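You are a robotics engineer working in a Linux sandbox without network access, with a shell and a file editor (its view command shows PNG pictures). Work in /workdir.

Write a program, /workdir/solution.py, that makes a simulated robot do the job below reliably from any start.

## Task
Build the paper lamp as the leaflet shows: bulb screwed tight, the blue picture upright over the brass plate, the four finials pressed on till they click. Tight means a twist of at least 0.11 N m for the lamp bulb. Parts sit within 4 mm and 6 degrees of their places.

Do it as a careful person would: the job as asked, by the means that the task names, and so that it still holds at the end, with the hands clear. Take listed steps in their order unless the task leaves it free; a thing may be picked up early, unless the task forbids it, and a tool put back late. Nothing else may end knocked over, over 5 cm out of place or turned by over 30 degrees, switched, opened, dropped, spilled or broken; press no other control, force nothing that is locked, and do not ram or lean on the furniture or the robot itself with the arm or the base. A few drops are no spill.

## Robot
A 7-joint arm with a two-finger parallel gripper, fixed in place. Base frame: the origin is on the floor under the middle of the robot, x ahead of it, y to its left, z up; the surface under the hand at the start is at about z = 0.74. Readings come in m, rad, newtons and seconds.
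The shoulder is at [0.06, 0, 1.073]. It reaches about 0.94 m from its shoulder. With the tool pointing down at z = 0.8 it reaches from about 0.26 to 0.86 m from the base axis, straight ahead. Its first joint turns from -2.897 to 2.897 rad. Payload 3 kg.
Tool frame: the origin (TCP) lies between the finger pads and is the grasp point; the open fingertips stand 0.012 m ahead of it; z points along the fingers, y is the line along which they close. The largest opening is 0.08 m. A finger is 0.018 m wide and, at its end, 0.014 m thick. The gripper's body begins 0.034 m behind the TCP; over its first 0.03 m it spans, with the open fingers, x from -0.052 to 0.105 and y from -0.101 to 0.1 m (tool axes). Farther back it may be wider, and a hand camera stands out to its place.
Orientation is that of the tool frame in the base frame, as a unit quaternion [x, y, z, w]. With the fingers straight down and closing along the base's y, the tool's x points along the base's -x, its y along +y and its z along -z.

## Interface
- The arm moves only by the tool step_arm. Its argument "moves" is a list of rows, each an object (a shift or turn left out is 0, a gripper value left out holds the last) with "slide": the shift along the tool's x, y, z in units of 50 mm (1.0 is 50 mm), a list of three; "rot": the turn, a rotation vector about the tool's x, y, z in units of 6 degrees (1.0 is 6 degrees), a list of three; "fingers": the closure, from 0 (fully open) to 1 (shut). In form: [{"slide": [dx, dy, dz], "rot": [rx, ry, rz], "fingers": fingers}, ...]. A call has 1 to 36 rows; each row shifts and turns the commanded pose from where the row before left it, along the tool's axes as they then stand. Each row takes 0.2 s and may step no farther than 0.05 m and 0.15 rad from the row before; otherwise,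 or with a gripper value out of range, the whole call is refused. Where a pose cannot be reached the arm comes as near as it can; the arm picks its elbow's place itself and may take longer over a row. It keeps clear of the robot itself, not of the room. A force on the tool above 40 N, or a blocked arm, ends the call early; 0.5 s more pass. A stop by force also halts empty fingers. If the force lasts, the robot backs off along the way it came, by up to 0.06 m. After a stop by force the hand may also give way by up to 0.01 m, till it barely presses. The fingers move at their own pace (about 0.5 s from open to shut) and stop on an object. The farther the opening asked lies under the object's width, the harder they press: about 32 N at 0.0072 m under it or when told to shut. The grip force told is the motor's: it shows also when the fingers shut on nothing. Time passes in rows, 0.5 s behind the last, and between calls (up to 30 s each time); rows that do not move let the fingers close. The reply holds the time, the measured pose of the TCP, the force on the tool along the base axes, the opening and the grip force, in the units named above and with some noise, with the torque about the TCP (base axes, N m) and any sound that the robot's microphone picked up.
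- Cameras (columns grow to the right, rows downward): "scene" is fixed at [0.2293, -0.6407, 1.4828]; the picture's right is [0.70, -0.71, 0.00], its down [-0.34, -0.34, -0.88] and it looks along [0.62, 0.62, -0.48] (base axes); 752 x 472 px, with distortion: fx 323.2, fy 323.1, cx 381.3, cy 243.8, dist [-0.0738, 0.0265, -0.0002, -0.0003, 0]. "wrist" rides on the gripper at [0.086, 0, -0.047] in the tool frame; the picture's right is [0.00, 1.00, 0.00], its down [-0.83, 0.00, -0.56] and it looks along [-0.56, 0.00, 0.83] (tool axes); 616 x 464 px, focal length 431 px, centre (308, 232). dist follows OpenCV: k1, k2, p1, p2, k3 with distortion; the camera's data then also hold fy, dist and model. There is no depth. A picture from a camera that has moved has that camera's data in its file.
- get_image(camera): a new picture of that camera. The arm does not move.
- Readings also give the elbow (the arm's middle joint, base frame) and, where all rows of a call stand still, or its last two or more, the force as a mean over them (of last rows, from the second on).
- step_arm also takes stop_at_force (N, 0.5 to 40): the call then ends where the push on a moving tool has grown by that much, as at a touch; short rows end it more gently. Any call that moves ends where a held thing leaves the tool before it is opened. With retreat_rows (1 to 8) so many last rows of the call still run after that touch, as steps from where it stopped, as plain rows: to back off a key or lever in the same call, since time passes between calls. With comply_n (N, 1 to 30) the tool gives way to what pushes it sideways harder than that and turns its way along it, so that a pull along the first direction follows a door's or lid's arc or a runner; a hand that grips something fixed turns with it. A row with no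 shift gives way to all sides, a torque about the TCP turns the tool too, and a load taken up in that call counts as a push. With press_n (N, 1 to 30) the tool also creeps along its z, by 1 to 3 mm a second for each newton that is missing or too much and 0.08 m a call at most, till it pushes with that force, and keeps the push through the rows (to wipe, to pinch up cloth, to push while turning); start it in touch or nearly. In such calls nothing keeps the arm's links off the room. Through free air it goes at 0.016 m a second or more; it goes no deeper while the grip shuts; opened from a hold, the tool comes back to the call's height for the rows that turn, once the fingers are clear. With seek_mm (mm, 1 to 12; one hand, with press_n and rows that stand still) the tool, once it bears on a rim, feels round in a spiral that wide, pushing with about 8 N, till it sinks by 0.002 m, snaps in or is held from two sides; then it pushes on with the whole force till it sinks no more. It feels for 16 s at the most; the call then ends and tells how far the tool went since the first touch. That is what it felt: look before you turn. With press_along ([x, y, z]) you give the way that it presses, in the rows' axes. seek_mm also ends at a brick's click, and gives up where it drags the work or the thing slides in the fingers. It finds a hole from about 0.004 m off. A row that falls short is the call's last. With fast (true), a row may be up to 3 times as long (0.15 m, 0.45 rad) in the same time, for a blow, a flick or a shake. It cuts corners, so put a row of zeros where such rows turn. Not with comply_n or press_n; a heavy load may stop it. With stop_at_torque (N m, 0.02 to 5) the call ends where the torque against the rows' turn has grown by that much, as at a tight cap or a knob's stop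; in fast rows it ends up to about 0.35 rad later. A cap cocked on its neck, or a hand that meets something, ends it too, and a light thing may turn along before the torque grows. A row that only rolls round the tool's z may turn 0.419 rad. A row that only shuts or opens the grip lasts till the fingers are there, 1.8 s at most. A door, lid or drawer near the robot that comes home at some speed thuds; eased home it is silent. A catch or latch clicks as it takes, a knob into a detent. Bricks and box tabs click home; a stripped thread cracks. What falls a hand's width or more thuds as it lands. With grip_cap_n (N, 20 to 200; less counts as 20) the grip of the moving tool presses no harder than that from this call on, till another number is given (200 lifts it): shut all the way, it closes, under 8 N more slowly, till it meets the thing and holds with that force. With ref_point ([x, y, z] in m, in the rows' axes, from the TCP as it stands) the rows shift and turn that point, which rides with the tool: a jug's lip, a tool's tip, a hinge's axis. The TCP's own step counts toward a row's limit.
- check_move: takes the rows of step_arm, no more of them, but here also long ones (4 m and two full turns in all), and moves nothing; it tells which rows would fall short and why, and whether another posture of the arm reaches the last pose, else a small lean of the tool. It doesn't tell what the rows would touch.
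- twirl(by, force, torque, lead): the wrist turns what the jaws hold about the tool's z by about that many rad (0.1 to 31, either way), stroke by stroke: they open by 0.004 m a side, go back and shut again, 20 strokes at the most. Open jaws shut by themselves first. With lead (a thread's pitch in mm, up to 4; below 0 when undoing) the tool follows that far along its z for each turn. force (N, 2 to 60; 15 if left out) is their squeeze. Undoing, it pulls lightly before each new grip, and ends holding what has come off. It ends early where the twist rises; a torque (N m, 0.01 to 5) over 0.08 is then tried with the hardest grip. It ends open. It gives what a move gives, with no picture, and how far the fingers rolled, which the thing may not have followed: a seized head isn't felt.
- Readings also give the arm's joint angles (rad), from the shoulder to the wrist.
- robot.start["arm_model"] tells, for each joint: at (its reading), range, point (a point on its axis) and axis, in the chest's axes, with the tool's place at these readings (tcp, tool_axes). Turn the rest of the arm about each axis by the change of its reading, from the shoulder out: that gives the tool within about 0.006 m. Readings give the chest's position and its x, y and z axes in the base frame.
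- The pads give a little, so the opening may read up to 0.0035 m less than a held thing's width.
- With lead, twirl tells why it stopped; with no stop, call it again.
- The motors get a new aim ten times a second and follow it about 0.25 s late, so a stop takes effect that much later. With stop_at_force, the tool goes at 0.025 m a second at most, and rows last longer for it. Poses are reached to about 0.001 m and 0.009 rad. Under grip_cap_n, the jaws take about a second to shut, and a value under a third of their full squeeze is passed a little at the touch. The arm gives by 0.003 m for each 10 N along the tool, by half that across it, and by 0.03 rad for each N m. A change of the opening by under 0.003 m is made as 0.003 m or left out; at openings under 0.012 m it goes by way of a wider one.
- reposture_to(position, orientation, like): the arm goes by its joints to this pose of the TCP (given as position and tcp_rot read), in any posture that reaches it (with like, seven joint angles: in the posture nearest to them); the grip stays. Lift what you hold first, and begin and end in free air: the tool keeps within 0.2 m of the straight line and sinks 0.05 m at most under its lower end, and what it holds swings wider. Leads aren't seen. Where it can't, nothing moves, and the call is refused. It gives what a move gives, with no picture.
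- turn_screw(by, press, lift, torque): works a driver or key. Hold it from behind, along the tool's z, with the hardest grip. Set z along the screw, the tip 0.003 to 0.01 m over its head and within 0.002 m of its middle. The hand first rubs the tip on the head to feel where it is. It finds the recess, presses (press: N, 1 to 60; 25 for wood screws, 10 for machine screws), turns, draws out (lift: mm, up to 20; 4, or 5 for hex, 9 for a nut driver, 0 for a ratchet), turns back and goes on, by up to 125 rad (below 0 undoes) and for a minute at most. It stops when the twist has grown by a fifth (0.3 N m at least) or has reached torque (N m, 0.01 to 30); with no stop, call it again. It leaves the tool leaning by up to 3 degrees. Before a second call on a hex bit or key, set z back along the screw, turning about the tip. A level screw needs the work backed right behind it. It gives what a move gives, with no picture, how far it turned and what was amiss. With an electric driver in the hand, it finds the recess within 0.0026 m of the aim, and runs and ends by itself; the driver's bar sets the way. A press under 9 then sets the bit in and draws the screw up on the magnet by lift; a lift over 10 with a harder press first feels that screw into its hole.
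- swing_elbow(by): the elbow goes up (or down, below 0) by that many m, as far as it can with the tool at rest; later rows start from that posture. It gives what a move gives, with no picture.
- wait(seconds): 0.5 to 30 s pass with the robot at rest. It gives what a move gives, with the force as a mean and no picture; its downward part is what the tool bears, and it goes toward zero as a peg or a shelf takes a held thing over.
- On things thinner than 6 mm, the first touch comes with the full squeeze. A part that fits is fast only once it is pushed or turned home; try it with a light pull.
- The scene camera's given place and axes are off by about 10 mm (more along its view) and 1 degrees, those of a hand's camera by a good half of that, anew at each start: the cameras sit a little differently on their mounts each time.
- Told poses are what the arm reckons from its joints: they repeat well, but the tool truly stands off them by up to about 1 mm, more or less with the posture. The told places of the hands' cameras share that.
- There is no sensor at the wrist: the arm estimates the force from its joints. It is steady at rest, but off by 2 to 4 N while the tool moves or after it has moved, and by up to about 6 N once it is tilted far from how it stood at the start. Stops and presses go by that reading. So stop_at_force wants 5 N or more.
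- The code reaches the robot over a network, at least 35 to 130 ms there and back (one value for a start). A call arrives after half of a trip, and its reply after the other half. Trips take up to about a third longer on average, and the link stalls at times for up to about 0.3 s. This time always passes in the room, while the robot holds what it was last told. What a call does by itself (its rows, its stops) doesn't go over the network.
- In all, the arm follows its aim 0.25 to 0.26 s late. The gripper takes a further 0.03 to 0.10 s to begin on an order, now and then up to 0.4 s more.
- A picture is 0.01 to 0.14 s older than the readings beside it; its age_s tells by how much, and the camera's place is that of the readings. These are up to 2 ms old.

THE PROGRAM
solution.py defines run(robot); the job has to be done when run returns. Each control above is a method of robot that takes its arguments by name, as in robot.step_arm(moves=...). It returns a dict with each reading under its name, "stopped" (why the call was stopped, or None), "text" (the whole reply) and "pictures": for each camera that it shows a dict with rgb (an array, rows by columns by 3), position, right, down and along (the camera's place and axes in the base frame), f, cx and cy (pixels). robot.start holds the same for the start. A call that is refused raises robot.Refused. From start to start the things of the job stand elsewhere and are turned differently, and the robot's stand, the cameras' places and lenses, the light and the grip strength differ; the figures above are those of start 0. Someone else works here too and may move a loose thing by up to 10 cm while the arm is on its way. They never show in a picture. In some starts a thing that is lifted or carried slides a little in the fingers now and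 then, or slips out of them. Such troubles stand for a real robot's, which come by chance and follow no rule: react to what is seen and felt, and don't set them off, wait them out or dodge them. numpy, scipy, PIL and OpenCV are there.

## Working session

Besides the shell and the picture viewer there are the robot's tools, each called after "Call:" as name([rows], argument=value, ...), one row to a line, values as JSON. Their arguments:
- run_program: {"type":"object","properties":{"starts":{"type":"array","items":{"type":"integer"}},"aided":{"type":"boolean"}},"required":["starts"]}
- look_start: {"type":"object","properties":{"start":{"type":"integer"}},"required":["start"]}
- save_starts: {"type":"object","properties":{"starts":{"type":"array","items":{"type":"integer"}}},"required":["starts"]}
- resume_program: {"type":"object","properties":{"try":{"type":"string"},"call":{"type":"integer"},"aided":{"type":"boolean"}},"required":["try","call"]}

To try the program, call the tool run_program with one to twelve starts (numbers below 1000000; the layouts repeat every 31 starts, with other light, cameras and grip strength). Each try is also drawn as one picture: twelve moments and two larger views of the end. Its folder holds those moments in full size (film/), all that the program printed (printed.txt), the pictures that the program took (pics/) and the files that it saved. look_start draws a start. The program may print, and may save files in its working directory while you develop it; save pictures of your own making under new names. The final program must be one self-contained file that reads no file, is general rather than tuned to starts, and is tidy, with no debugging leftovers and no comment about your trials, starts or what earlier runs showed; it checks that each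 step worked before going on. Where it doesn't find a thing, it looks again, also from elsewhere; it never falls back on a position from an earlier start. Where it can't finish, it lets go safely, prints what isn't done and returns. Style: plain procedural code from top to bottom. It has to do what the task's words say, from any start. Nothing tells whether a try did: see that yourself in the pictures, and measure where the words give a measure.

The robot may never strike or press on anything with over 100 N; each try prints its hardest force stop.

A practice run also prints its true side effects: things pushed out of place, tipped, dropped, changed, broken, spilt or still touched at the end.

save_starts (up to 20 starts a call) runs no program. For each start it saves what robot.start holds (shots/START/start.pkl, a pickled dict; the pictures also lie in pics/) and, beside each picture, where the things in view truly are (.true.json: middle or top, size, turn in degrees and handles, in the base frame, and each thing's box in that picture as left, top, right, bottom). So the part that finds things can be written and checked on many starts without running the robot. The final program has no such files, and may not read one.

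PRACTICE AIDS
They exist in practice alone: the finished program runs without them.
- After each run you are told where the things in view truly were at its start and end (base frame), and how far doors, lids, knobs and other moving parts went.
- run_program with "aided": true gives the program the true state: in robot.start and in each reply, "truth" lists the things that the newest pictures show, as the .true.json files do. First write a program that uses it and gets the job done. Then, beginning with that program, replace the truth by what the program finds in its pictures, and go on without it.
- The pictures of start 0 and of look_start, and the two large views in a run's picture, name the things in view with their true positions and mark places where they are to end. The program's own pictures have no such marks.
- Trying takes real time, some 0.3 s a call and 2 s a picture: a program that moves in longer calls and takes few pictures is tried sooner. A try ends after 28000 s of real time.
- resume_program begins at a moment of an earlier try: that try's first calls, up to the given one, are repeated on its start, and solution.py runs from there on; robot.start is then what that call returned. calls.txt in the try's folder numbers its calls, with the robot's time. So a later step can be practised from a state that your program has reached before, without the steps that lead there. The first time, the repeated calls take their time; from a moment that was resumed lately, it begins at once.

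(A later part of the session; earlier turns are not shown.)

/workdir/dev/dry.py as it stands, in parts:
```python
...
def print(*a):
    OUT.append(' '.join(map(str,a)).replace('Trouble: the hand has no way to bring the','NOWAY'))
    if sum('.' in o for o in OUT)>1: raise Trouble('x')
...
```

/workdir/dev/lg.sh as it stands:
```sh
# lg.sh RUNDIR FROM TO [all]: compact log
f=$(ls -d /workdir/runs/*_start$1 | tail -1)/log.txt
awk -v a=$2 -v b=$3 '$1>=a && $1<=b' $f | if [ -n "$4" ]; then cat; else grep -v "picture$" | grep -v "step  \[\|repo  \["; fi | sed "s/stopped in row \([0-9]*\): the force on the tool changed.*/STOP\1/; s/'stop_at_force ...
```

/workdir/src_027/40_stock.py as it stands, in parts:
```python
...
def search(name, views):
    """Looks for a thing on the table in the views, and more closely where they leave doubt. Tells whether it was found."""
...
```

Call:
run_program(starts=[332,333,310,311,312,313,314,315,316,317,327,331], aided=false)

```text
start 332: the program ran to its end; ended at 922 s after 514 calls; force stops 0; side effects: none; picture: runs/029_start332/film.png
truly, at the start (base frame, m): paper lamp base middle [0.763, 0.05, 0.767], turned -153.0 degrees; lamp post middle [0.8, 0.415, 0.847], turned 0.0 degrees; lamp post middle [0.8, 0.365, 0.847], turned -90.0 degrees; lamp post middle [0.8, 0.315, 0.847], turned 90.0 degrees; lamp post middle [0.8, 0.265, 0.847], turned 180.0 degrees; white lattice panel middle [0.813, -0.22, 0.825], turned -90.0 degrees; white lattice panel middle [0.763, -0.22, 0.825], turned -90.0 degrees; white lattice panel middle [0.717, -0.22, 0.825], turned -90.0 degrees; blue picture panel middle [0.663, -0.22, 0.825], turned -90.0 degrees; lamp top frame middle [0.661, 0.422, 0.769], turned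 1.0 degrees; lamp bulb middle [0.608, -0.009, 0.755], turned -37.0 degrees; brass finial middle [0.623, 0.133, 0.749], turned -89.0 degrees; brass finial middle [0.639, 0.307, 0.749], turned 74.0 degrees; brass finial middle [0.585, 0.183, 0.749], turned 59.0 degrees; brass finial middle [0.715, 0.243, 0.749], turned -132.0 degrees
truly, at the end (base frame, m): paper lamp base middle [0.726, 0.052, 0.767], turned -147.0 degrees; lamp post middle [0.643, 0.07, 0.857], turned -57.0 degrees; lamp post middle [0.708, -0.031, 0.858], turned 34.0 degrees; lamp post middle [0.744, 0.135, 0.858], turned -147.0 degrees; lamp post middle [0.809, 0.033, 0.857], turned 123.0 degrees; white lattice panel middle [0.675, 0.02, 0.853], turned -57.0 degrees; white lattice panel middle [0.777, 0.084, 0.853], turned 122.0 degrees; white lattice panel middle [0.758, 0.001, 0.853], turned 32.0 degrees; blue picture panel middle [0.694, 0.102, 0.853], turned -147.0 degrees; lamp top frame middle [0.725, 0.052, 0.963], turned 33.0 degrees; brass finial middle [0.643, 0.07, 0.962], turned 123.0 degrees; brass finial middle [0.708, -0.031, 0.962], turned -103.0 degrees; brass finial middle [0.744, 0.135, 0.962], turned 121.0 degrees; brass finial middle [0.809, 0.033, 0.962], turned -76.0 degrees
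922 The lamp is built.

start 333: the program ran to its end; ended at 921 s after 471 calls; force stops 0; side effects: none; picture: runs/029_start333/film.png
truly, at the start (base frame, m): paper lamp base middle [0.733, 0.07, 0.767], turned -179.0 degrees; lamp post middle [0.8, 0.415, 0.847], turned 0.0 degrees; lamp post middle [0.8, 0.365, 0.847], turned -90.0 degrees; lamp post middle [0.8, 0.315, 0.847], turned 90.0 degrees; lamp post middle [0.8, 0.265, 0.847], turned 180.0 degrees; white lattice panel middle [0.813, -0.22, 0.825], turned -90.0 degrees; white lattice panel middle [0.763, -0.22, 0.825], turned -90.0 degrees; white lattice panel middle [0.717, -0.22, 0.825], turned -90.0 degrees; blue picture panel middle [0.663, -0.22, 0.825], turned -90.0 degrees; lamp top frame middle [0.608, 0.477, 0.769], turned 107.0 degrees; lamp bulb middle [0.62, -0.043, 0.755], turned 135.0 degrees; brass finial middle [0.761, 0.337, 0.749], turned 84.0 degrees; brass finial middle [0.673, 0.251, 0.749], turned 109.0 degrees; brass finial middle [0.708, 0.306, 0.749], turned -169.0 degrees; brass finial middle [0.538, 0.106, 0.749], turned -18.0 degrees
truly, at the end (base frame, m): paper lamp base middle [0.725, 0.072, 0.767], turned -179.0 degrees; lamp post middle [0.666, 0.011, 0.858], turned 1.0 degrees; lamp post middle [0.664, 0.131, 0.857], turned -89.0 degrees; lamp post middle [0.786, 0.013, 0.857], turned 91.0 degrees; lamp post middle [0.784, 0.133, 0.858], turned -179.0 degrees; white lattice panel middle [0.666, 0.072, 0.853], turned -89.0 degrees; white lattice panel middle [0.727, 0.012, 0.853], turned 1.0 degrees; white lattice panel middle [0.786, 0.073, 0.853], turned 91.0 degrees; blue picture panel middle [0.724, 0.132, 0.853], turned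 -179.0 degrees; lamp top frame middle [0.725, 0.072, 0.963], turned 1.0 degrees; brass finial middle [0.664, 0.131, 0.962], turned 78.0 degrees; brass finial middle [0.786, 0.013, 0.962], turned -88.0 degrees; brass finial middle [0.785, 0.133, 0.962], turned 115.0 degrees; brass finial middle [0.666, 0.011, 0.962], turned -112.0 degrees; paper lamp leaflet middle [0.986, 0.031, 0.873], turned -81.0 degrees
921 The lamp is built.

start 310: the program ran to its end; ended at 930 s after 506 calls; force stops 0; side effects: none; picture: runs/029_start310/film.png
truly, at the start (base frame, m): paper lamp base middle [0.605, -0.013, 0.767], turned 91.0 degrees; lamp post middle [0.7, 0.365, 0.847], turned 0.0 degrees; lamp post middle [0.7, 0.315, 0.847], turned -90.0 degrees; lamp post middle [0.7, 0.265, 0.847], turned 90.0 degrees; lamp post middle [0.7, 0.215, 0.847], turned 180.0 degrees; white lattice panel middle [0.713, -0.27, 0.825], turned -90.0 degrees; white lattice panel middle [0.663, -0.27, 0.825], turned -90.0 degrees; white lattice panel middle [0.617, -0.27, 0.825], turned -90.0 degrees; blue picture panel middle [0.563, -0.27, 0.825], turned -90.0 degrees; lamp top frame middle [0.549, 0.401, 0.769], turned -4.0 degrees; lamp bulb middle [0.487, -0.247, 0.755], turned -71.0 degrees; brass finial middle [0.454, 0.196, 0.749], turned -39.0 degrees; brass finial middle [0.567, 0.148, 0.749], turned 143.0 degrees; brass finial middle [0.68, 0.107, 0.749], turned -169.0 degrees; brass finial middle [0.488, -0.082, 0.749], turned -15.0 degrees
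truly, at the end (base frame, m): paper lamp base middle [0.604, -0.014, 0.767], turned 90.0 degrees; lamp post middle [0.664, 0.047, 0.858], turned -179.0 degrees; lamp post middle [0.544, 0.046, 0.857], turned -90.0 degrees; lamp post middle [0.664, -0.073, 0.857], turned 91.0 degrees; lamp post middle [0.544, -0.074, 0.857], turned 1.0 degrees; white lattice panel middle [0.604, 0.046, 0.853], turned -180.0 degrees; white lattice panel middle [0.543, -0.015, 0.853], turned -90.0 degrees; white lattice panel middle [0.604, -0.073, 0.853], turned 0.0 degrees; blue picture panel middle [0.663, -0.013, 0.853], turned 90.0 degrees; lamp top frame middle [0.603, -0.014, 0.963], turned -90.0 degrees; brass finial middle [0.544, 0.046, 0.962], turned 111.0 degrees; brass finial middle [0.544, -0.074, 0.962], turned -89.0 degrees; brass finial middle [0.664, -0.073, 0.962], turned -124.0 degrees; brass finial middle [0.664, 0.047, 0.962], turned 110.0 degrees
550 Trouble: the hand has no free way.
930 The lamp is built.

start 311: the program ran to its end; ended at 884 s after 483 calls; force stops 0; side effects: none; picture: runs/029_start311/film.png
truly, at the start (base frame, m): paper lamp base middle [0.729, -0.036, 0.767], turned -73.0 degrees; lamp post middle [0.8, 0.415, 0.847], turned 0.0 degrees; lamp post middle [0.8, 0.365, 0.847], turned -90.0 degrees; lamp post middle [0.8, 0.315, 0.847], turned 90.0 degrees; lamp post middle [0.8, 0.265, 0.847], turned 180.0 degrees; white lattice panel middle [0.813, -0.22, 0.825], turned -90.0 degrees; white lattice panel middle [0.763, -0.22, 0.825], turned -90.0 degrees; white lattice panel middle [0.717, -0.22, 0.825], turned -90.0 degrees; blue picture panel middle [0.663, -0.22, 0.825], turned -90.0 degrees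; lamp top frame middle [0.678, 0.466, 0.769], turned -74.0 degrees; lamp bulb middle [0.574, 0.203, 0.755], turned 163.0 degrees; brass finial middle [0.717, 0.186, 0.749], turned -13.0 degrees; brass finial middle [0.586, 0.278, 0.749], turned 26.0 degrees; brass finial middle [0.558, 0.01, 0.749], turned -64.0 degrees; brass finial middle [0.619, 0.115, 0.749], turned 31.0 degrees
truly, at the end (base frame, m): paper lamp base middle [0.727, -0.031, 0.767], turned -66.0 degrees; lamp post middle [0.648, -0.001, 0.857], turned -66.0 degrees; lamp post middle [0.758, 0.048, 0.858], turned -156.0 degrees; lamp post middle [0.806, -0.062, 0.857], turned 114.0 degrees; white lattice panel middle [0.751, -0.086, 0.853], turned 24.0 degrees; white lattice panel middle [0.783, -0.007, 0.853], turned 113.0 degrees; white lattice panel middle [0.704, 0.024, 0.853], turned -156.0 degrees; lamp top frame middle [0.727, -0.031, 0.963], turned -66.0 degrees; brass finial middle [0.648, -0.001, 0.962], turned 136.0 degrees; brass finial middle [0.806, -0.062, 0.962], turned 45.0 degrees; brass finial middle [0.758, 0.048, 0.962], turned 95.0 degrees; brass finial middle [0.697, -0.11, 0.962], turned -113.0 degrees
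884 The lamp is built.

start 312: the program ran to its end; ended at 866 s after 458 calls; force stops 0; side effects: none; picture: runs/029_start312/film.png
truly, at the start (base frame, m): paper lamp base middle [0.614, 0.057, 0.767], turned 178.0 degrees; lamp post middle [0.75, 0.365, 0.847], turned 0.0 degrees; lamp post middle [0.75, 0.315, 0.847], turned -90.0 degrees; lamp post middle [0.75, 0.265, 0.847], turned 90.0 degrees; lamp post middle [0.75, 0.215, 0.847], turned 180.0 degrees; white lattice panel middle [0.763, -0.27, 0.825], turned -90.0 degrees; white lattice panel middle [0.713, -0.27, 0.825], turned -90.0 degrees; white lattice panel middle [0.667, -0.27, 0.825], turned -90.0 degrees; blue picture panel middle [0.613, -0.27, 0.825], turned -90.0 degrees; lamp top frame middle [0.589, 0.359, 0.769], turned 117.0 degrees; lamp bulb middle [0.736, -0.055, 0.755], turned 132.0 degrees; brass finial middle [0.829, 0.019, 0.749], turned -104.0 degrees; brass finial middle [0.481, -0.205, 0.749], turned -84.0 degrees; brass finial middle [0.802, -0.196, 0.749], turned 126.0 degrees; brass finial middle [0.643, -0.114, 0.749], turned 92.0 degrees
truly, at the end (base frame, m): paper lamp base middle [0.613, 0.057, 0.767], turned 178.0 degrees; lamp post middle [0.555, 0.119, 0.858], turned -94.0 degrees; lamp post middle [0.552, -0.002, 0.857], turned -2.0 degrees; lamp post middle [0.672, -0.005, 0.858], turned 88.0 degrees; lamp post middle [0.675, 0.115, 0.857], turned 178.0 degrees; white lattice panel middle [0.554, 0.058, 0.853], turned -91.0 degrees; white lattice panel middle [0.611, -0.003, 0.853], turned -2.0 degrees; white lattice panel middle [0.673, 0.054, 0.853], turned 89.0 degrees; blue picture panel middle [0.615, 0.116, 0.853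], turned 178.0 degrees; lamp top frame middle [0.613, 0.056, 0.963], turned 178.0 degrees; brass finial middle [0.552, -0.002, 0.962], turned -86.0 degrees; brass finial middle [0.675, 0.115, 0.962], turned 88.0 degrees; brass finial middle [0.555, 0.119, 0.962], turned 75.0 degrees; brass finial middle [0.672, -0.005, 0.962], turned -67.0 degrees
866 The lamp is built.

start 313: the program ran to its end; ended at 985 s after 538 calls; force stops 0; side effects: none; picture: runs/029_start313/film.png
truly, at the start (base frame, m): paper lamp base middle [0.77, 0.043, 0.767], turned -98.0 degrees; lamp post middle [0.75, 0.515, 0.847], turned 0.0 degrees; lamp post middle [0.75, 0.465, 0.847], turned -90.0 degrees; lamp post middle [0.75, 0.415, 0.847], turned 90.0 degrees; lamp post middle [0.75, 0.365, 0.847], turned 180.0 degrees; white lattice panel middle [0.763, -0.12, 0.825], turned -90.0 degrees; white lattice panel middle [0.713, -0.12, 0.825], turned -90.0 degrees; white lattice panel middle [0.667, -0.12, 0.825], turned -90.0 degrees; blue picture panel middle [0.613, -0.12, 0.825], turned -90.0 degrees; lamp top frame middle [0.607, 0.472, 0.769], turned 61.0 degrees; lamp bulb middle [0.546, 0.084, 0.755], turned 146.0 degrees; brass finial middle [0.764, 0.18, 0.749], turned -160.0 degrees; brass finial middle [0.727, 0.244, 0.749], turned -5.0 degrees; brass finial middle [0.496, -0.064, 0.749], turned 4.0 degrees; brass finial middle [0.467, -0.125, 0.749], turned 86.0 degrees
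truly, at the end (base frame, m): paper lamp base middle [0.718, 0.073, 0.767], turned -93.0 degrees; lamp post middle [0.655, 0.017, 0.857], turned -3.0 degrees; lamp post middle [0.661, 0.136, 0.858], turned -93.0 degrees; lamp post middle [0.775, 0.011, 0.858], turned 87.0 degrees; lamp post middle [0.782, 0.13, 0.857], turned 177.0 degrees; white lattice panel middle [0.72, 0.133, 0.853], turned 177.0 degrees; white lattice panel middle [0.778, 0.07, 0.853], turned 87.0 degrees; white lattice panel middle [0.715, 0.013, 0.853], turned -3.0 degrees; blue picture panel middle [0.658, 0.076, 0.853], turned -93.0 degrees; lamp top frame middle [0.718, 0.074, 0.963], turned 87.0 degrees; lamp bulb middle [0.718, 0.073, 0.807], turned 94.0 degrees; brass finial middle [0.782, 0.13, 0.962], turned -25.0 degrees; brass finial middle [0.776, 0.011, 0.962], turned -115.0 degrees; brass finial middle [0.655, 0.017, 0.962], turned -118.0 degrees; brass finial middle [0.661, 0.136, 0.962], turned 117.0 degrees; paper lamp leaflet middle [0.984, 0.197, 0.873], turned -92.0 degrees
155 Trouble: the base slipped out of the fingers.
985 The lamp is built.

start 314: the program ran to its end; ended at 971 s after 503 calls; force stops 0; side effects: none; picture: runs/029_start314/film.png
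truly, at the start (base frame, m): paper lamp base middle [0.693, 0.157, 0.767], turned -81.0 degrees; lamp post middle [0.75, 0.515, 0.847], turned 0.0 degrees; lamp post middle [0.75, 0.465, 0.847], turned -90.0 degrees; lamp post middle [0.75, 0.415, 0.847], turned 90.0 degrees; lamp post middle [0.75, 0.365, 0.847], turned 180.0 degrees; white lattice panel middle [0.763, -0.12, 0.825], turned -90.0 degrees; white lattice panel middle [0.713, -0.12, 0.825], turned -90.0 degrees; white lattice panel middle [0.667, -0.12, 0.825], turned -90.0 degrees; blue picture panel middle [0.613, -0.12, 0.825], turned -90.0 degrees; lamp top frame middle [0.604, 0.4, 0.769], turned -97.0 degrees; lamp bulb middle [0.491, 0.069, 0.755], turned -37.0 degrees; brass finial middle [0.818, 0.192, 0.749], turned 28.0 degrees; brass finial middle [0.52, 0.209, 0.749], turned -46.0 degrees; brass finial middle [0.55, 0.081, 0.749], turned 116.0 degrees; brass finial middle [0.463, 0.39, 0.749], turned -140.0 degrees
truly, at the end (base frame, m): paper lamp base middle [0.692, 0.157, 0.767], turned -84.0 degrees; lamp post middle [0.639, 0.09, 0.858], turned 6.0 degrees; lamp post middle [0.627, 0.21, 0.857], turned -85.0 degrees; lamp post middle [0.759, 0.104, 0.857], turned 96.0 degrees; lamp post middle [0.746, 0.223, 0.858], turned -174.0 degrees; white lattice panel middle [0.752, 0.164, 0.853], turned 96.0 degrees; white lattice panel middle [0.686, 0.217, 0.853], turned -174.0 degrees; white lattice panel middle [0.698, 0.098, 0.853], turned 6.0 degrees; blue picture panel middle [0.633, 0.15, 0.853], turned -84.0 degrees; lamp top frame middle [0.692, 0.157, 0.963], turned -84.0 degrees; brass finial middle [0.759, 0.104, 0.962], turned -97.0 degrees; brass finial middle [0.627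, 0.21, 0.962], turned 116.0 degrees; brass finial middle [0.639, 0.09, 0.962], turned -137.0 degrees; brass finial middle [0.746, 0.223, 0.962], turned -40.0 degrees
628 Trouble: the fingers did not get hold of the frame.
971 The lamp is built.

start 315: the program ran to its end; ended at 1029 s after 563 calls; force stops 0; side effects: none; picture: runs/029_start315/film.png
truly, at the start (base frame, m): paper lamp base middle [0.637, 0.099, 0.767], turned 138.0 degrees; lamp post middle [0.75, 0.415, 0.847], turned 0.0 degrees; lamp post middle [0.75, 0.365, 0.847], turned -90.0 degrees; lamp post middle [0.75, 0.315, 0.847], turned 90.0 degrees; lamp post middle [0.75, 0.265, 0.847], turned 180.0 degrees; white lattice panel middle [0.763, -0.22, 0.825], turned -90.0 degrees; white lattice panel middle [0.713, -0.22, 0.825], turned -90.0 degrees; white lattice panel middle [0.667, -0.22, 0.825], turned -90.0 degrees; blue picture panel middle [0.613, -0.22, 0.825], turned -90.0 degrees; lamp top frame middle [0.568, 0.409, 0.769], turned -104.0 degrees; lamp bulb middle [0.796, 0.003, 0.755], turned 179.0 degrees; brass finial middle [0.613, -0.117, 0.749], turned -53.0 degrees; brass finial middle [0.688, -0.101, 0.749], turned -9.0 degrees; brass finial middle [0.491, 0.009, 0.749], turned -96.0 degrees; brass finial middle [0.753, -0.103, 0.749], turned -94.0 degrees
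truly, at the end (base frame, m): paper lamp base middle [0.637, 0.099, 0.767], turned 138.0 degrees; lamp post middle [0.552, 0.094, 0.857], turned -42.0 degrees; lamp post middle [0.632, 0.184, 0.857], turned -132.0 degrees; lamp post middle [0.642, 0.014, 0.857], turned 48.0 degrees; lamp post middle [0.722, 0.104, 0.857], turned 138.0 degrees; white lattice panel middle [0.592, 0.14, 0.853], turned -132.0 degrees; white lattice panel middle [0.597, 0.054, 0.853], turned -42.0 degrees; white lattice panel middle [0.682, 0.06, 0.853], turned 48.0 degrees; blue picture panel middle [0.676, 0.144, 0.853], turned 138.0 degrees; lamp top frame middle [0.637, 0.1, 0.963], turned 138.0 degrees; brass finial middle [0.552, 0.094, 0.962], turned 134.0 degrees; brass finial middle [0.642, 0.014, 0.962], turned -159.0 degrees; brass finial middle [0.632, 0.184, 0.962], turned 108.0 degrees; brass finial middle [0.722, 0.104, 0.962], turned 120.0 degrees
199 Trouble: the bulb has moved.
874 Trouble: the finial slipped out of the fingers.
1029 The lamp is built.

start 316: the program ran to its end; ended at 910 s after 485 calls; force stops 0; side effects: none; picture: runs/029_start316/film.png
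truly, at the start (base frame, m): paper lamp base middle [0.723, -0.031, 0.767], turned -81.0 degrees; lamp post middle [0.75, 0.415, 0.847], turned 0.0 degrees; lamp post middle [0.75, 0.365, 0.847], turned -90.0 degrees; lamp post middle [0.75, 0.315, 0.847], turned 90.0 degrees; lamp post middle [0.75, 0.265, 0.847], turned 180.0 degrees; white lattice panel middle [0.763, -0.22, 0.825], turned -90.0 degrees; white lattice panel middle [0.713, -0.22, 0.825], turned -90.0 degrees; white lattice panel middle [0.667, -0.22, 0.825], turned -90.0 degrees; blue picture panel middle [0.613, -0.22, 0.825], turned -90.0 degrees; lamp top frame middle [0.612, 0.47, 0.769], turned -6.0 degrees; brass finial middle [0.764, 0.108, 0.749], turned -118.0 degrees; brass finial middle [0.605, 0.176, 0.749], turned -173.0 degrees; brass finial middle [0.664, 0.173, 0.749], turned -127.0 degrees; brass finial middle [0.56, 0.352, 0.749], turned -78.0 degrees
truly, at the end (base frame, m): paper lamp base middle [0.723, -0.031, 0.767], turned -81.0 degrees; lamp post middle [0.673, -0.1, 0.857], turned 9.0 degrees; lamp post middle [0.655, 0.018, 0.858], turned -81.0 degrees; lamp post middle [0.792, -0.081, 0.857], turned 99.0 degrees; lamp post middle [0.773, 0.037, 0.857], turned -171.0 degrees; white lattice panel middle [0.783, -0.022, 0.853], turned 99.0 degrees; white lattice panel middle [0.733, -0.091, 0.853], turned 9.0 degrees; white lattice panel middle [0.714, 0.027, 0.853], turned -171.0 degrees; blue picture panel middle [0.664, -0.04, 0.853], turned -81.0 degrees; lamp top frame middle [0.723, -0.031, 0.963], turned -81.0 degrees; brass finial middle [0.792, -0.081, 0.962], turned 1.0 degrees; brass finial middle [0.673, -0.1, 0.962], turned -101.0 degrees; brass finial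 middle [0.773, 0.037, 0.962], turned 102.0 degrees; brass finial middle [0.654, 0.018, 0.962], turned 120.0 degrees; paper lamp leaflet middle [0.981, 0.03, 0.873], turned -92.0 degrees
910 The lamp is built.

start 317: the program ran to its end; ended at 959 s after 511 calls; force stops 0; side effects: none; picture: runs/029_start317/film.png
truly, at the start (base frame, m): paper lamp base middle [0.647, 0.042, 0.767], turned -88.0 degrees; lamp post middle [0.7, 0.515, 0.847], turned 0.0 degrees; lamp post middle [0.7, 0.465, 0.847], turned -90.0 degrees; lamp post middle [0.7, 0.415, 0.847], turned 90.0 degrees; lamp post middle [0.7, 0.365, 0.847], turned 180.0 degrees; white lattice panel middle [0.713, -0.12, 0.825], turned -90.0 degrees; white lattice panel middle [0.663, -0.12, 0.825], turned -90.0 degrees; white lattice panel middle [0.617, -0.12, 0.825], turned -90.0 degrees; blue picture panel middle [0.563, -0.12, 0.825], turned -90.0 degrees; lamp top frame middle [0.517, 0.419, 0.769], turned 11.0 degrees; lamp bulb middle [0.456, 0.129, 0.755], turned -156.0 degrees; brass finial middle [0.609, 0.222, 0.749], turned 20.0 degrees; brass finial middle [0.65, 0.287, 0.749], turned 173.0 degrees; brass finial middle [0.708, 0.182, 0.749], turned -38.0 degrees; brass finial middle [0.765, 0.179, 0.749], turned 79.0 degrees
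truly, at the end (base frame, m): paper lamp base middle [0.647, 0.068, 0.767], turned -88.0 degrees; lamp post middle [0.589, 0.007, 0.857], turned 2.0 degrees; lamp post middle [0.584, 0.127, 0.858], turned -88.0 degrees; lamp post middle [0.709, 0.011, 0.858], turned 92.0 degrees; lamp post middle [0.704, 0.131, 0.857], turned -178.0 degrees; white lattice panel middle [0.644, 0.128, 0.853], turned -178.0 degrees; white lattice panel middle [0.706, 0.07, 0.853], turned 92.0 degrees; white lattice panel middle [0.649, 0.008, 0.853], turned 2.0 degrees; blue picture panel middle [0.586, 0.067, 0.853], turned -88.0 degrees; lamp top frame middle [0.646, 0.069, 0.963], turned -88.0 degrees; brass finial middle [0.584, 0.127, 0.962], turned 35.0 degrees; brass finial middle [0.704, 0.131, 0.962], turned 100.0 degrees; brass finial middle [0.589, 0.007, 0.962], turned 177.0 degrees; brass finial middle [0.709, 0.011, 0.962], turned -57.0 degrees
157 Trouble: the finial is not where it should be.
959 The lamp is built.

start 327: the program ran to its end; ended at 400 s after 224 calls; force stops 0; side effects: none; picture: runs/029_start327/film.png
truly, at the start (base frame, m): paper lamp base middle [0.77, 0.195, 0.767], turned 102.0 degrees; lamp post middle [0.75, 0.515, 0.847], turned 0.0 degrees; lamp post middle [0.75, 0.465, 0.847], turned -90.0 degrees; lamp post middle [0.75, 0.415, 0.847], turned 90.0 degrees; lamp post middle [0.75, 0.365, 0.847], turned 180.0 degrees; white lattice panel middle [0.763, -0.12, 0.825], turned -90.0 degrees; white lattice panel middle [0.713, -0.12, 0.825], turned -90.0 degrees; white lattice panel middle [0.667, -0.12, 0.825], turned -90.0 degrees; blue picture panel middle [0.613, -0.12, 0.825], turned -90.0 degrees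; lamp top frame middle [0.613, 0.454, 0.769], turned 62.0 degrees; lamp bulb middle [0.891, -0.158, 0.755], turned -16.0 degrees; brass finial middle [0.478, 0.401, 0.749], turned -48.0 degrees; brass finial middle [0.759, 0.02, 0.749], turned 152.0 degrees; brass finial middle [0.731, -0.029, 0.749], turned 47.0 degrees; brass finial middle [0.644, 0.046, 0.749], turned -4.0 degrees
truly, at the end (base frame, m): paper lamp base middle [0.705, 0.186, 0.767], turned 102.0 degrees; lamp post middle [0.75, 0.515, 0.847], turned 0.0 degrees; lamp post middle [0.75, 0.465, 0.847], turned -90.0 degrees; lamp post middle [0.75, 0.415, 0.847], turned 90.0 degrees; lamp post middle [0.75, 0.365, 0.847], turned 180.0 degrees; white lattice panel middle [0.763, -0.12, 0.825], turned -90.0 degrees; white lattice panel middle [0.713, -0.12, 0.825], turned -90.0 degrees; white lattice panel middle [0.667, -0.12, 0.825], turned -90.0 degrees; blue picture panel middle [0.613, -0.12, 0.825], turned -90.0 degrees; lamp top frame middle [0.613, 0.454, 0.769], turned 62.0 degrees; lamp bulb middle [0.902, -0.153, 0.756], turned -37.0 degrees; brass finial middle [0.478, 0.401, 0.749], turned -48.0 degrees; brass finial middle [0.529, 0.315, 0.749], turned -165.0 degrees; brass finial middle [0.731, -0.029, 0.749], turned 47.0 degrees; brass finial middle [0.532, 0.178, 0.749], turned -105.0 degrees
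212 Trouble: the bulb slipped out of the fingers.
248 Trouble: the hand cannot get at the bulb.
287 Trouble: the hand cannot get at the bulb.
321 Trouble: the hand cannot get at the bulb.
353 Trouble: the hand cannot get at the bulb.
385 Trouble: the hand cannot get at the bulb.
400 Not done: the bulb is not in place; the post 0 is not in place; the post 1 is not in place; the post 2 is not in place; the post 3 is not in place; the panel 0 is not in place; the panel 1 is not in place; the panel 2 is not in place; the panel 3 is not in place; the frame is not in place; the finial 0 is not in place; the finial 1 is not in place; the finial 2 is not in place; the finial 3 is not in place; the bulb is not tight.

start 331: the program ran to its end; ended at 1136 s after 636 calls; force stops 0; side effects: none; picture: runs/029_start331/film.png
truly, at the start (base frame, m): paper lamp base middle [0.83, -0.027, 0.767], turned -102.0 degrees; lamp post middle [0.8, 0.415, 0.847], turned 0.0 degrees; lamp post middle [0.8, 0.365, 0.847], turned -90.0 degrees; lamp post middle [0.8, 0.315, 0.847], turned 90.0 degrees; lamp post middle [0.8, 0.265, 0.847], turned 180.0 degrees; white lattice panel middle [0.813, -0.22, 0.825], turned -90.0 degrees; white lattice panel middle [0.763, -0.22, 0.825], turned -90.0 degrees; white lattice panel middle [0.717, -0.22, 0.825], turned -90.0 degrees; blue picture panel middle [0.663, -0.22, 0.825], turned -90.0 degrees; lamp top frame middle [0.629, 0.412, 0.769], turned 158.0 degrees; lamp bulb middle [0.926, -0.18, 0.755], turned -22.0 degrees; brass finial middle [0.851, 0.12, 0.749], turned 57.0 degrees; brass finial middle [0.761, 0.157, 0.749], turned -9.0 degrees; brass finial middle [0.567, 0.241, 0.749], turned -114.0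 degrees; brass finial middle [0.598, -0.187, 0.749], turned -174.0 degrees
truly, at the end (base frame, m): paper lamp base middle [0.731, -0.008, 0.767], turned -102.0 degrees; lamp post middle [0.659, -0.054, 0.858], turned -12.0 degrees; lamp post middle [0.685, 0.064, 0.857], turned -103.0 degrees; lamp post middle [0.777, -0.08, 0.857], turned 78.0 degrees; lamp post middle [0.802, 0.038, 0.857], turned 168.0 degrees; white lattice panel middle [0.718, -0.066, 0.853], turned -13.0 degrees; white lattice panel middle [0.743, 0.051, 0.853], turned 168.0 degrees; white lattice panel middle [0.789, -0.02, 0.853], turned 78.0 degrees; blue picture panel middle [0.672, 0.005, 0.853], turned -102.0 degrees; lamp top frame middle [0.73, -0.008, 0.963], turned 78.0 degrees; lamp bulb middle [0.731, -0.008, 0.807], turned 85.0 degrees; brass finial middle [0.777, -0.08, 0.962], turned -116.0 degrees; brass finial middle [0.687, 0.051, 0.962], turned 79.0 degrees; brass finial middle [0.659, -0.054, 0.962], turned -126.0 degrees; brass finial middle [0.802, 0.038, 0.962], turned -60.0 degrees
949 Trouble: the robot refused a move (32 is not a number from 1 to 30).
983 Trouble: a part is not to be seen.
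1018 Trouble: a part is not to be seen.
1065 Trouble: a part is not to be seen.
1097 Trouble: a part is not to be seen.
1132 Trouble: a part is not to be seen.
1136 Not done: the finial 0 is not in place.
```

```bash
cd /workdir; bash dev/lg.sh 331 880 990 all | head -70
```

```text
 880.8 #461 step [760.5 155.6 756. ] F [1. 1. 1.] g 16.9 
 881.8 #462 step [760. 155.1 795.7] F [-0. -2. -3.] g 16.9 
 883.4 PUT DOWN [615.78 232.13 749. ]
 883.4 #463 step [760. 185.2 979.6] F [ 1. -1. 1.] g 16.9 
 885.6 #464 repo [630.8 231.9 980.1] F [1. 0. 1.] g 16.9 
 887.6 #465 step [630.6 231.8 787.9] F [1. 0. 1.] g 16.9 
 889.5 #466 step {saf: 6} [630.2 231.5 768.3] F [ 0. -1. 0.] g 16.9 
 891.1 #467 step {saf: 6} [630.8 232.1 755.9] F [0. 0. 1.] g 16.9 ['STOP18
 895.1 lower rest -0.1
 895.1 #468 step [630.8 232.1 755.9] F [0. 0. 0.] g 33.8 
 896.1 #469 step [646.3 235.8 814.2] F [ 1. -2. -2.] g 33.8 
 898.9 #471 picture
 898.9 follow finial:0 True [(0.69, 149)] 
 898.9 TAKE finial:0 at [615.88 231.66 749. ] lean 0 skew 0 w 34
 898.9 #472 step [646.3 235.7 813.9] F [ 1. -2. -2.] g 33.8 
 900.3 #473 repo [628.5 234.9 824.3] F [2. 1. 1.] g 33.8 
 902.9 #475 picture
 902.9 follow finial:0 True [(0.88, 164)] 
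 902.9 #476 step [628.2 234.6 789.4] F [-0. 2. 1.] g 33.8 
 904.0 #477 step {saf: 10} [627.6 234.9 753.6] F [0. 0. 2.] g 33.8 
 906.1 #478 step [627.5 234.8 753.5] F [ 1. -0. 2.] g 16.6 
 907.1 #479 step [627.4 234.7 793.7] F [ 0. 0. -1.] g 16.6 
 908.6 #480 step [ 627.3 234.8 1040.2] F [-1. 0. -0.] g 16.1 
 911.3 #481 repo [632.4 125. 986.3] F [2. 1. 2.] g 16.1 
 913.6 #482 repo [ 683.9 66.9 1040.1] F [-1. -1. 0.] g 16.1 
 915.8 #483 step [ 683.9 67.3 1000.8] F [-2. 0. 3.] g 16.1 
 918.0 #485 picture
 918.0 load finial:0 [(0.32, 46), (0.14, 13), (0.07, 4), (0.04, 2), (0.35, 24), (0.46, 66)] change [ 0. -0. 0.] [0. 0. 0.] 
 918.0 follow base True [(0.7, 680)] 
 918.0 #486 step {saf: 8} [683.9 67.6 985.2] F [-1. 0. 3.] g 16.1 
 919.6 #487 step [684.1 67.5 982.9] F [-1. 1. 3.] g 16.1 
 920.4 #488 step [684.8 67.1 981. ] F [-2. 1. 4.] g 16.1 
 921.1 #489 step [683.8 67.4 978.9] F [-2. 0. 4.] g 16.1 
 921.9 #490 step {saf: 5} [684.2 67.5 960.1] F [-2. 0. 6.] g 16.1 
 926.5 enter True 2.1
 926.5 #491 step {saf: 6} [684.7 67.4 960.1] F [-2. 1. 4.] g 16.1 ['STOP4
 927.8 lower rest 2.1
 927.8 #492 step {'press_n': 20} [685. 67.1 959.5] F [-3. 0. 20.] g 16.1 
 930.4 #493 step [685.3 67.1 959. ] F [-3. 1. 3.] g 34.1 
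 931.8 #494 step [673.5 126.8 952.7] F [-2. 0. 1.] g 34.1 
 933.1 #495 step [673.5 126.9 952.6] F [-2. -0. 1.] g 0.0 
 934.1 #496 step [ 673.8 127.2 1039.7] F [-1. 0. 1.] g 0.0 
 935.7 #497 repo [ 661.6 91.8 1025.4] F [0. 1. 3.] g 0.0 
 937.0 #498 repo [ 652.8 77.1 1025.7] F [1. 1. 1.] g 0.0 
 938.3 #499 repo [ 653.1 76. 1025.3] F [2. 0. 1.] g 0.0 
 939.7 #500 repo [ 666.4 75.8 1026.2] F [ 1. 1. -0.] g 0.0 
 941.0 #501 repo [ 689.8 65.9 1020.7] F [-0. 1. 1.] g 0.0 
 942.4 #502 step {saf: 6} [690.5 66.1 989. ] F [-0. 0. 2.] g 0.0 ['STOP19
 946.8 #503 step {'press_n': 20} [691.3 66.2 989. ] F [-2. -1. 20.] g 0.0 
 949.4 PRINT Trouble: the robot refused a move (32 is not a number from 1 to 30).
 949.4 #505 step [ 690.4 65.9 1028.2] F [-1. -0. 1.] g 0.0 
 950.8 #506 repo [ 442.3 186.9 1211.3] F [-2. 2. -0.] g 0.0 
 958.5 #508 picture
 958.5 #509 repo [ 488.1 -114.1 1210.7] F [-1. 1. 1.] g 0.0 
 961.6 #511 picture
 961.6 #512 repo [ 702.9 -242.9 1210.1] F [-2. 1. 1.] g 0.0 
 965.0 #514 picture
 965.0 #515 repo [ 763.1 13.6 1210.5] F [-1. 0. 2.] g 0.0 
 967.9 #517 picture
 967.9 #518 repo [ 717. 261.1 1209.9] F [-4. 0. 1.] g 0.0 
 970.7 #520 picture
 970.7 #521 repo [ 584.6 491.2 1210. ] F [-2. 0. 0.] g 0.0 
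 973.5 #523 picture
 973.5 #524 repo [ 342.2 470.1 1210.1] F [-3. 1. -1.] g 0.0 
 976.5 #526 picture
 976.5 follow base True [(0.74, 3732)] 
 976.5 follow finial:0 False [(0.24, 85)] 
 976.5 #527 repo [ 642.9 63.8 1205.6] F [ 2. 0. -0.] g 0.0 
 983.4 #529 picture
 983.4 follow finial:0 False [(0.46, 58)] 
```

```bash
cd /workdir && bash dev/lg.sh 327 160 252 all | head -60
```

```text
 162.4 #86 step [530.3 329.6 921.3] F [ 1. -1. -0.] g 52.2 
 163.9 #87 repo [770.7 195. 919.7] F [ 0. -1. 1.] g 52.2 
 166.1 #88 step [770.1 195.5 858.9] F [ 0. -0. 1.] g 52.2 
 168.5 #90 picture
 168.5 follow base True [(1.0, 1166)] 
 168.5 #91 step [769.8 195.3 823.7] F [ 0. -0. 2.] g 52.2 
 169.8 #92 step {saf: 10} [770.1 195.4 788.9] F [-0. -0. 1.] g 52.2 
 171.9 #93 step [769.9 195.6 788.7] F [-0. -0. 0.] g 32.0 
 173.4 #94 step [769.7 195.2 827. ] F [ -0. 0. -14.] g 32.0 
 175.0 PUT DOWN [704.26 185.89 772.98]
 175.0 #95 repo [704.5 185.6 820.6] F [ 2. -0. -13.] g 32.0 
 176.4 #96 step {saf: 6} [704.8 185.7 800.3] F [ 0. -0. -12.] g 32.0 
 178.0 #97 step {saf: 6} [704.3 186. 791. ] F [ -0. 1. -11.] g 32.0 ['STOP13
 181.2 lower rest 2.3
 181.2 #98 step [704.7 186. 791.5] F [ 1. -0. 1.] g 51.8 
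 182.1 #99 step [704.2 185.8 850.9] F [-0. -0. 0.] g 51.8 
 183.5 #100 repo [ 676.3 185.7 1048. ] F [ 0. -0. -2.] g 51.8 
 186.8 #102 picture
 186.8 follow base True [(1.0, 971)] 
 186.8 TAKE bulb at [ 917.9 -141.81 746.84] lean 12 skew 27 w 48
 186.8 #103 step [ 676.6 185.6 1048. ] F [ 1. -1. -2.] g 47.9 
 196.2 #104 repo [ 871.2 -166.5 920.2] F [-1. -0. 1.] g 47.9 
 202.2 #105 step [ 870.9 -166.7 839.9] F [-2. 1. -1.] g 47.9 
 204.8 #107 picture
 204.8 follow bulb True [(0.64, 201)] 
 204.8 #108 step [ 872.2 -165. 805.2] F [-1. -1. 1.] g 47.9 
 205.9 #109 step {saf: 10} [ 872.4 -165.4 769.1] F [-0. 1. -0.] g 47.9 
 208.3 #110 step [ 872.4 -165.5 769.1] F [-0. 1. -0.] g 36.7 
 209.2 #111 step [ 872.6 -165.4 809.5] F [-0. -1. -1.] g 0.0 ['stopped in row 5: the held thing left the tool; the commanded pose is now t']
 210.7 #112 step [ 872.6 -165.5 809.5] F [-1. 0. -1.] g 48.2 
 212.1 PRINT Trouble: the bulb slipped out of the fingers.
 212.1 #113 step [ 872.6 -165.3 859.2] F [-1. 0. -0.] g 48.2 
 213.2 #114 repo [ 747.3 101.1 1156.3] F [-0. 0. 1.] g 48.2 
 215.7 #115 repo [ 442.4 188.3 1210.6] F [-1. 1. -0.] g 48.2 
 219.3 #117 picture
 219.3 #118 repo [ 488.4 -112.7 1210.6] F [-1. 0. 1.] g 48.2 
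 222.5 #120 picture
 222.5 #121 repo [ 703.1 -242.2 1209.2] F [-1. 0. 0.] g 48.2 
 226.0 #123 picture
 226.0 #124 repo [ 763.9 14.7 1210. ] F [-2. 0. 1.] g 48.2 
 228.8 #126 picture
 228.8 #127 repo [ 717.9 260.6 1209.6] F [-1. 1. -0.] g 48.2 
 232.5 #129 picture
 232.5 #130 repo [ 584.4 490.4 1209.3] F [-0. 0. 0.] g 48.2 
 235.2 #132 picture
 235.2 #133 repo [ 341.7 468.8 1210.2] F [-1. 1. -0.] g 48.2 
 238.4 #135 picture
 238.4 follow base True [(0.92, 2931)] 
 238.4 follow frame True [(0.98, 2840)] 
 238.4 follow finial:0 True [(0.97, 247)] 
 238.4 follow finial:1 True [(0.96, 347)] 
 238.4 follow finial:2 True [(0.98, 268)] 
 238.4 follow finial:3 True [(0.96, 212)] 
 238.4 #136 repo [ 710.4 246.6 1126. ] F [-1. 1. 0.] g 48.2 
 243.0 #137 repo [ 806.9 -206. 988.6] F [-1. 1. 0.] g 48.2 
 247.6 #139 picture
 247.6 follow bulb True [(0.95, 151)] 
 247.6 SITE [704.46 185.76 772.99] from [704.46 185.76 772.99]
 247.6 PRINT Trouble: the hand cannot get at the bulb.
 247.6 #140 repo [ 470.1 100.5 1211. ] F [0. 1. 0.] g 48.2 
```

```bash
cd /workdir && cat dev/sh.py; cat dev/t9.py; python3 dev/sh.py 331 475 485 485r 529
```

```text
# sh.py START n1 n2 ...: overlay of the believed world on logged pictures
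__name__='x'
exec(open('/workdir/dev/t9.py').read())
d=sorted(glob.glob(f'/workdir/runs/*{sys.argv[1]}' if '_' in sys.argv[1] else f'/workdir/runs/*_start{sys.argv[1]}'))[-1]; ims=[]
for n in sys.argv[2:]:
    raw=n.endswith('r'); v=lvs(d+'/v%03d.pkl'%int(n.rstrip('r')))
    things=[('base',WORLD['base'])] if 'base' in WORLD else []
    things+=[(k,p) for k,p in WORLD.items() if kind_of(k) in('finial','bulb','frame') and k not in BUILT]
    if v['load']: things.append((v['load'][0],v['tool']@v['load'][1]))
    im=draw(v,[] if raw else things,1); cv2.putText(im,n,(5,20),0,0.7,(0,255,255),2); ims.append(im)
tile(ims,2,'/tmp/m2.png')
exec(open('/workdir/dev/off.py').read())
def restore(f):
    d=pickle.load(open(f,'rb'))['state']; WORLD.clear(); WORLD.update(d['WORLD']); BUILT.clear(); BUILT.update(d['BUILT']); CAMERA.clear(); CAMERA.update(d['CAMERA']); return d['load']
def lvs(f):
    return lv(f,restore(f))
if __name__=='__main__':
  ims=[]
  for s in (158,159):
    fs=sorted(glob.glob(f'runs/019_start{s}/v*.pkl'))
    for f in fs[11:17]:
        v=lvs(f)
        if 'post rack' not in WORLD: continue
        print(f,[[round(float(stripes([v],n,fc)),2) for fc in faces_of(n,0.01)] for n in names_of('post')])
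        ims.append(cv2.resize(draw(v,[('post rack',WORLD['post rack'])],1),None,fx=0.75,fy=0.75,interpolation=cv2.INTER_AREA))
  tile(ims,3)
```

View /tmp/m2.png

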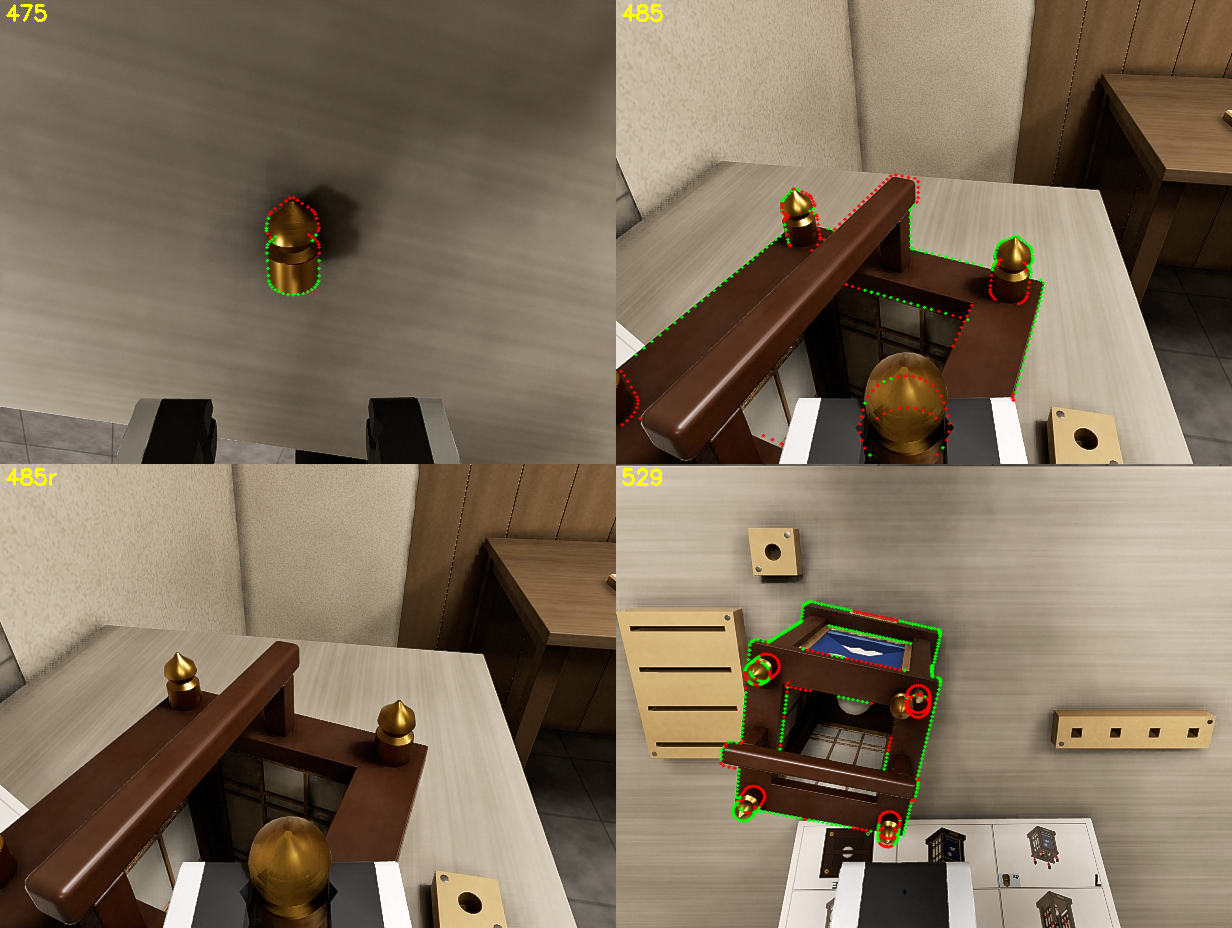

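```bash
cd /workdir && cat > dev/stat.py <<'E'
import re,glob,sys,collections,ast
best=collections.defaultdict(list); slips=[]
for f in sorted(sum((glob.glob(f'runs/{g}_start*/log.txt') for g in sys.argv[1:]),[])):
    L=open(f).read().split('\n'); take=None
    for i,l in enumerate(L):
        if ' TAKE ' in l: take=i
        m=re.search(r' load (\w+)\S* (\[.*?\)\]) change (\[.*?\])',l)
        if m:
            s=max(a for a,b in ast.literal_eval(m.group(2))); best[m.group(1)].append(s)
            if s<0.58: print(f[5:-8],l[:150])
        if 'slipped' in l:
            j=max(k for k in range(take,i) if 'stop_at_force\': 10' in L[k])
            print('SLIP',f[5:-8],l.split('the ')[1].split()[0],'calls after grip',sum('#' in x for x in L[j:i])-3,re.search(r'\[.*?\]',L[i-2]).group(0))
import numpy as np
for k,v in best.items(): print(k,len(v),np.percentile(v,[0,2,10,50]))
E
python3 dev/stat.py '02[4-9]'; bash dev/lg.sh 310 520 556 all | tail -16; bash dev/lg.sh 314 615 630 all | tail -9
```

```text
024_start179  831.2 load finial:2 [(0.57, 79), (0.4, 44), (0.25, 25), (0.11, 9), (0.12, 9), (0.56, 78)] change [ 0.81 -0.02  0.33] [ 0. -0. -0.] est-true [-0.96 -0
SLIP 024_start181 finial calls after grip 1 [473.7  67.  795.8]
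SLIP 024_start181 finial calls after grip 1 [612.4 128.6 794.5]
024_start183  597.8 load finial:1 [(0.56, 49), (0.49, 50), (0.35, 44), (0.38, 65), (0.34, 60), (0.38, 63)] change [-0.66 -0.06 -0.44] [ 0. -0. -0.] est-true [-1.  
024_start184  160.5 load bulb [(0.49, 98), (0.4, 79), (0.29, 72), (0.24, 65), (0.17, 51), (0.39, 84), (0.44, 98), (0.46, 105), (0.33, 80), (0.5, 100)] change [ 0. 
024_start184  238.4 load bulb [(0.33, 68), (0.39, 88), (0.35, 88), (0.23, 60), (0.32, 90), (0.33, 68), (0.43, 86), (0.52, 105), (0.54, 108), (0.34, 69)] change [-6
024_start184  255.8 load bulb [(0.52, 104), (0.54, 113), (0.41, 99), (0.29, 83), (0.18, 56), (0.44, 96), (0.41, 94), (0.45, 107), (0.31, 80), (0.52, 103)] change [
024_start185  643.6 load finial:0 [(0.54, 48), (0.27, 27), (0.27, 37), (0.23, 41), (0.36, 70), (0.5, 42)] change [-0.13 -0.05  0.01] [ 0. -0. -0.] est-true [ 0.09 
SLIP 024_start186 post calls after grip 1 [700.5 264.7 958.6]
SLIP 024_start186 finial calls after grip 2 [452.2 197.9 940.2]
024_start186  836.9 load finial:3 [(0.56, 77), (0.54, 72), (0.43, 55), (0.17, 20), (0.33, 32), (0.54, 71)] change [-0.64 -0.07 -0.05] [-0. -0. -0.] est-true [-1.29
SLIP 025_start219 panel calls after grip 3 [ 643.6  -41.2 1167.8]
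SLIP 025_start223 post calls after grip 1 [750.2 365.4 959.2]
025_start232  682.8 load finial:2 [(0.51, 58), (0.5, 48), (0.36, 32), (0.42, 35), (0.27, 23), (0.48, 46)] change [-0.55 -0.05 -0.08] [ 0. -0. -0.] est-true [ 0.75 
SLIP 025_start232 finial calls after grip 1 [577.4 -28.3 793.6]
029_start311  372.3 load post:1 [(0.38, 42), (0.53, 57)] change [-0. -0.  0.] [0. 0. 0.] 
SLIP 029_start313 base calls after grip 2 [769.9  42.9 982. ]
SLIP 029_start315 finial calls after grip 2 [ 517.7 -175.7  940.5]
SLIP 029_start327 bulb calls after grip 1 [ 872.6 -165.4  809.5]
029_start331  918.0 load finial:0 [(0.32, 46), (0.14, 13), (0.07, 4), (0.04, 2), (0.35, 24), (0.46, 66)] change [ 0. -0.  0.] [0. 0. 0.] 
bulb 52 [0.5   0.54  0.605 1.   ]
post 195 [0.53   0.7588 0.83   0.91  ]
panel 174 [0.6    0.6492 0.93   0.98  ]
frame 40 [0.78   0.7878 0.85   0.9   ]
finial 182 [0.46 0.56 0.67 0.76]
 540.6 sits panel:3 True (0.97, 174)
 540.6 TAKE panel:2 at [ 664.42 -271.45 745.98] lean 0 skew 0 w 30
 540.6 #263 step [ 515. -14.5 1134.2] F [ 1. -2. -1.] g 29.6 
 541.6 #264 repo [ 664.1 -271.6 958.5] F [-0. -0. 0.] g 29.6 
 544.0 #265 step [ 664.6 -271.5 923.4] F [0. 0. 1.] g 29.6 
 545.0 #266 step {saf: 10} [ 664.6 -272. 887.9] F [-1. -0. 2.] g 29.6 
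 547.1 #267 step [ 664.6 -272. 887.6] F [-1. 0. 2.] g 4.4 
 548.4 #268 step [ 664.2 -271.8 928.2] F [ 1. 0. -0.] g 4.4 
 550.0 PRINT Trouble: the hand has no free way.
 550.0 #269 step [ 664.6 -271.4 980.1] F [ 1. -0. -1.] g 4.4 
 551.4 #270 repo [ 664.5 -271.4 979.8] F [ 1. -0. -1.] g 4.4 
 552.2 #271 step [ 664.8 -271.4 941.6] F [ 0. -0. -0.] g 4.4 
 554.4 #273 picture
 554.4 load panel:2 [(1.0, 112), (1.0, 123), (0.98, 130), (0.61, 82), (0.59, 86), (0.54, 81), (0.48, 66), (0.27, 37), (0.13, 17), (0.96, 108)] change [0.03 0.06 0.19] [ 0
 554.4 #274 step {saf: 8} [ 664.3 -271.5 924.5] F [ 0. -0. -0.] g 4.4 
 556.0 #275 step [ 664.7 -271.8 923.1] F [-1. -0. 0.] g 4.4 
 621.6 #292 picture
 621.6 follow frame True [(0.8, 1081)] 
 621.6 #293 step [603.5 400.1 823.3] F [ 1. 1. -0.] g 40.6 
 622.8 #294 step {saf: 10} [603.5 399.9 788. ] F [ 0. 1. -1.] g 40.6 
 625.0 #295 step [603.4 399.8 787.9] F [ 0. 1. -1.] g 0.0 
 626.0 #296 step [603.4 399.8 787.9] F [ 0. 1. -1.] g 39.9 
 627.1 #297 step [603.6 399.6 858.3] F [ 2. 1. -1.] g 39.9 
 628.3 PRINT Trouble: the fingers did not get hold of the frame.
 628.3 #298 repo [ 442.2 187.3 1210.8] F [-1. 1. -1.] g 39.9 
```

```bash
cd /workdir && grep -n "frame" runs/029_start314/log.txt | cut -c1-150; python3 dev/sh.py 314 292 292r; bash dev/lg.sh 313 140 157 all | tail -12
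```

```text
27:  55.7 search frame True [(0.83, 4140), (0.72, 3747)] [603.43 399.5  739.98]
341: 616.6 TAKE frame at [603.43 399.5  739.98] lean 0 skew 0 w 40
345: 621.6 follow frame True [(0.8, 1081)] 
351: 628.3 PRINT Trouble: the fingers did not get hold of the frame.
367: 653.4 follow frame False [(0.05, 156)] 
374: 661.9 follow frame False [(0.06, 72)] 
375: 661.9 search frame True [(0.87, 3554), (0.8, 3232)] [584.57 488.31 739.98]
376: 661.9 TAKE frame at [584.57 488.31 739.98] lean 0 skew 0 w 40
380: 667.7 follow frame True [(0.8, 1076)] 
388: 681.4 load frame [(0.91, 638), (0.91, 639), (0.91, 639), (0.28, 263), (0.23, 211), (0.89, 631)] change [-0.52  0.06 -0.02] [-0.04  0.    0.  ] 
402: 702.3 sits frame True (0.71, 643)
575: 957.3 sits frame True (0.68, 541)
 143.8 #73 step [771. 41.5 859. ] F [ 1. 0. -1.] g 51.6 
 146.2 #75 picture
 146.2 follow base True [(0.92, 1092)] 
 146.2 #76 step [769.7 42.4 823.7] F [ 1. -2. -3.] g 51.6 
 147.4 #77 step {saf: 10} [769.7 42.5 789.1] F [ 0. 2. -2.] g 51.6 
 149.4 #78 step [769.7 42.7 788.6] F [-0. 2. -3.] g 30.8 
 150.3 #79 step [769.6 43.1 827.9] F [ -0. -1. -14.] g 30.8 
 151.9 PUT DOWN [719.08 72.18 773.16]
 151.9 #80 step [769.9 42.9 982. ] F [-0. -0. -0.] g 0.0 ['heard: thud', 'stopped in row 4: the held thing left the tool; the commanded pose is now t']
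 154.1 #81 step [769.9 42.9 981.9] F [ 0. -2. -2.] g 52.2 
 155.3 PRINT Trouble: the base slipped out of the fingers.
 155.3 #82 repo [ 441.7 187.3 1210.1] F [-1. -2. -1.] g 52.2 
```

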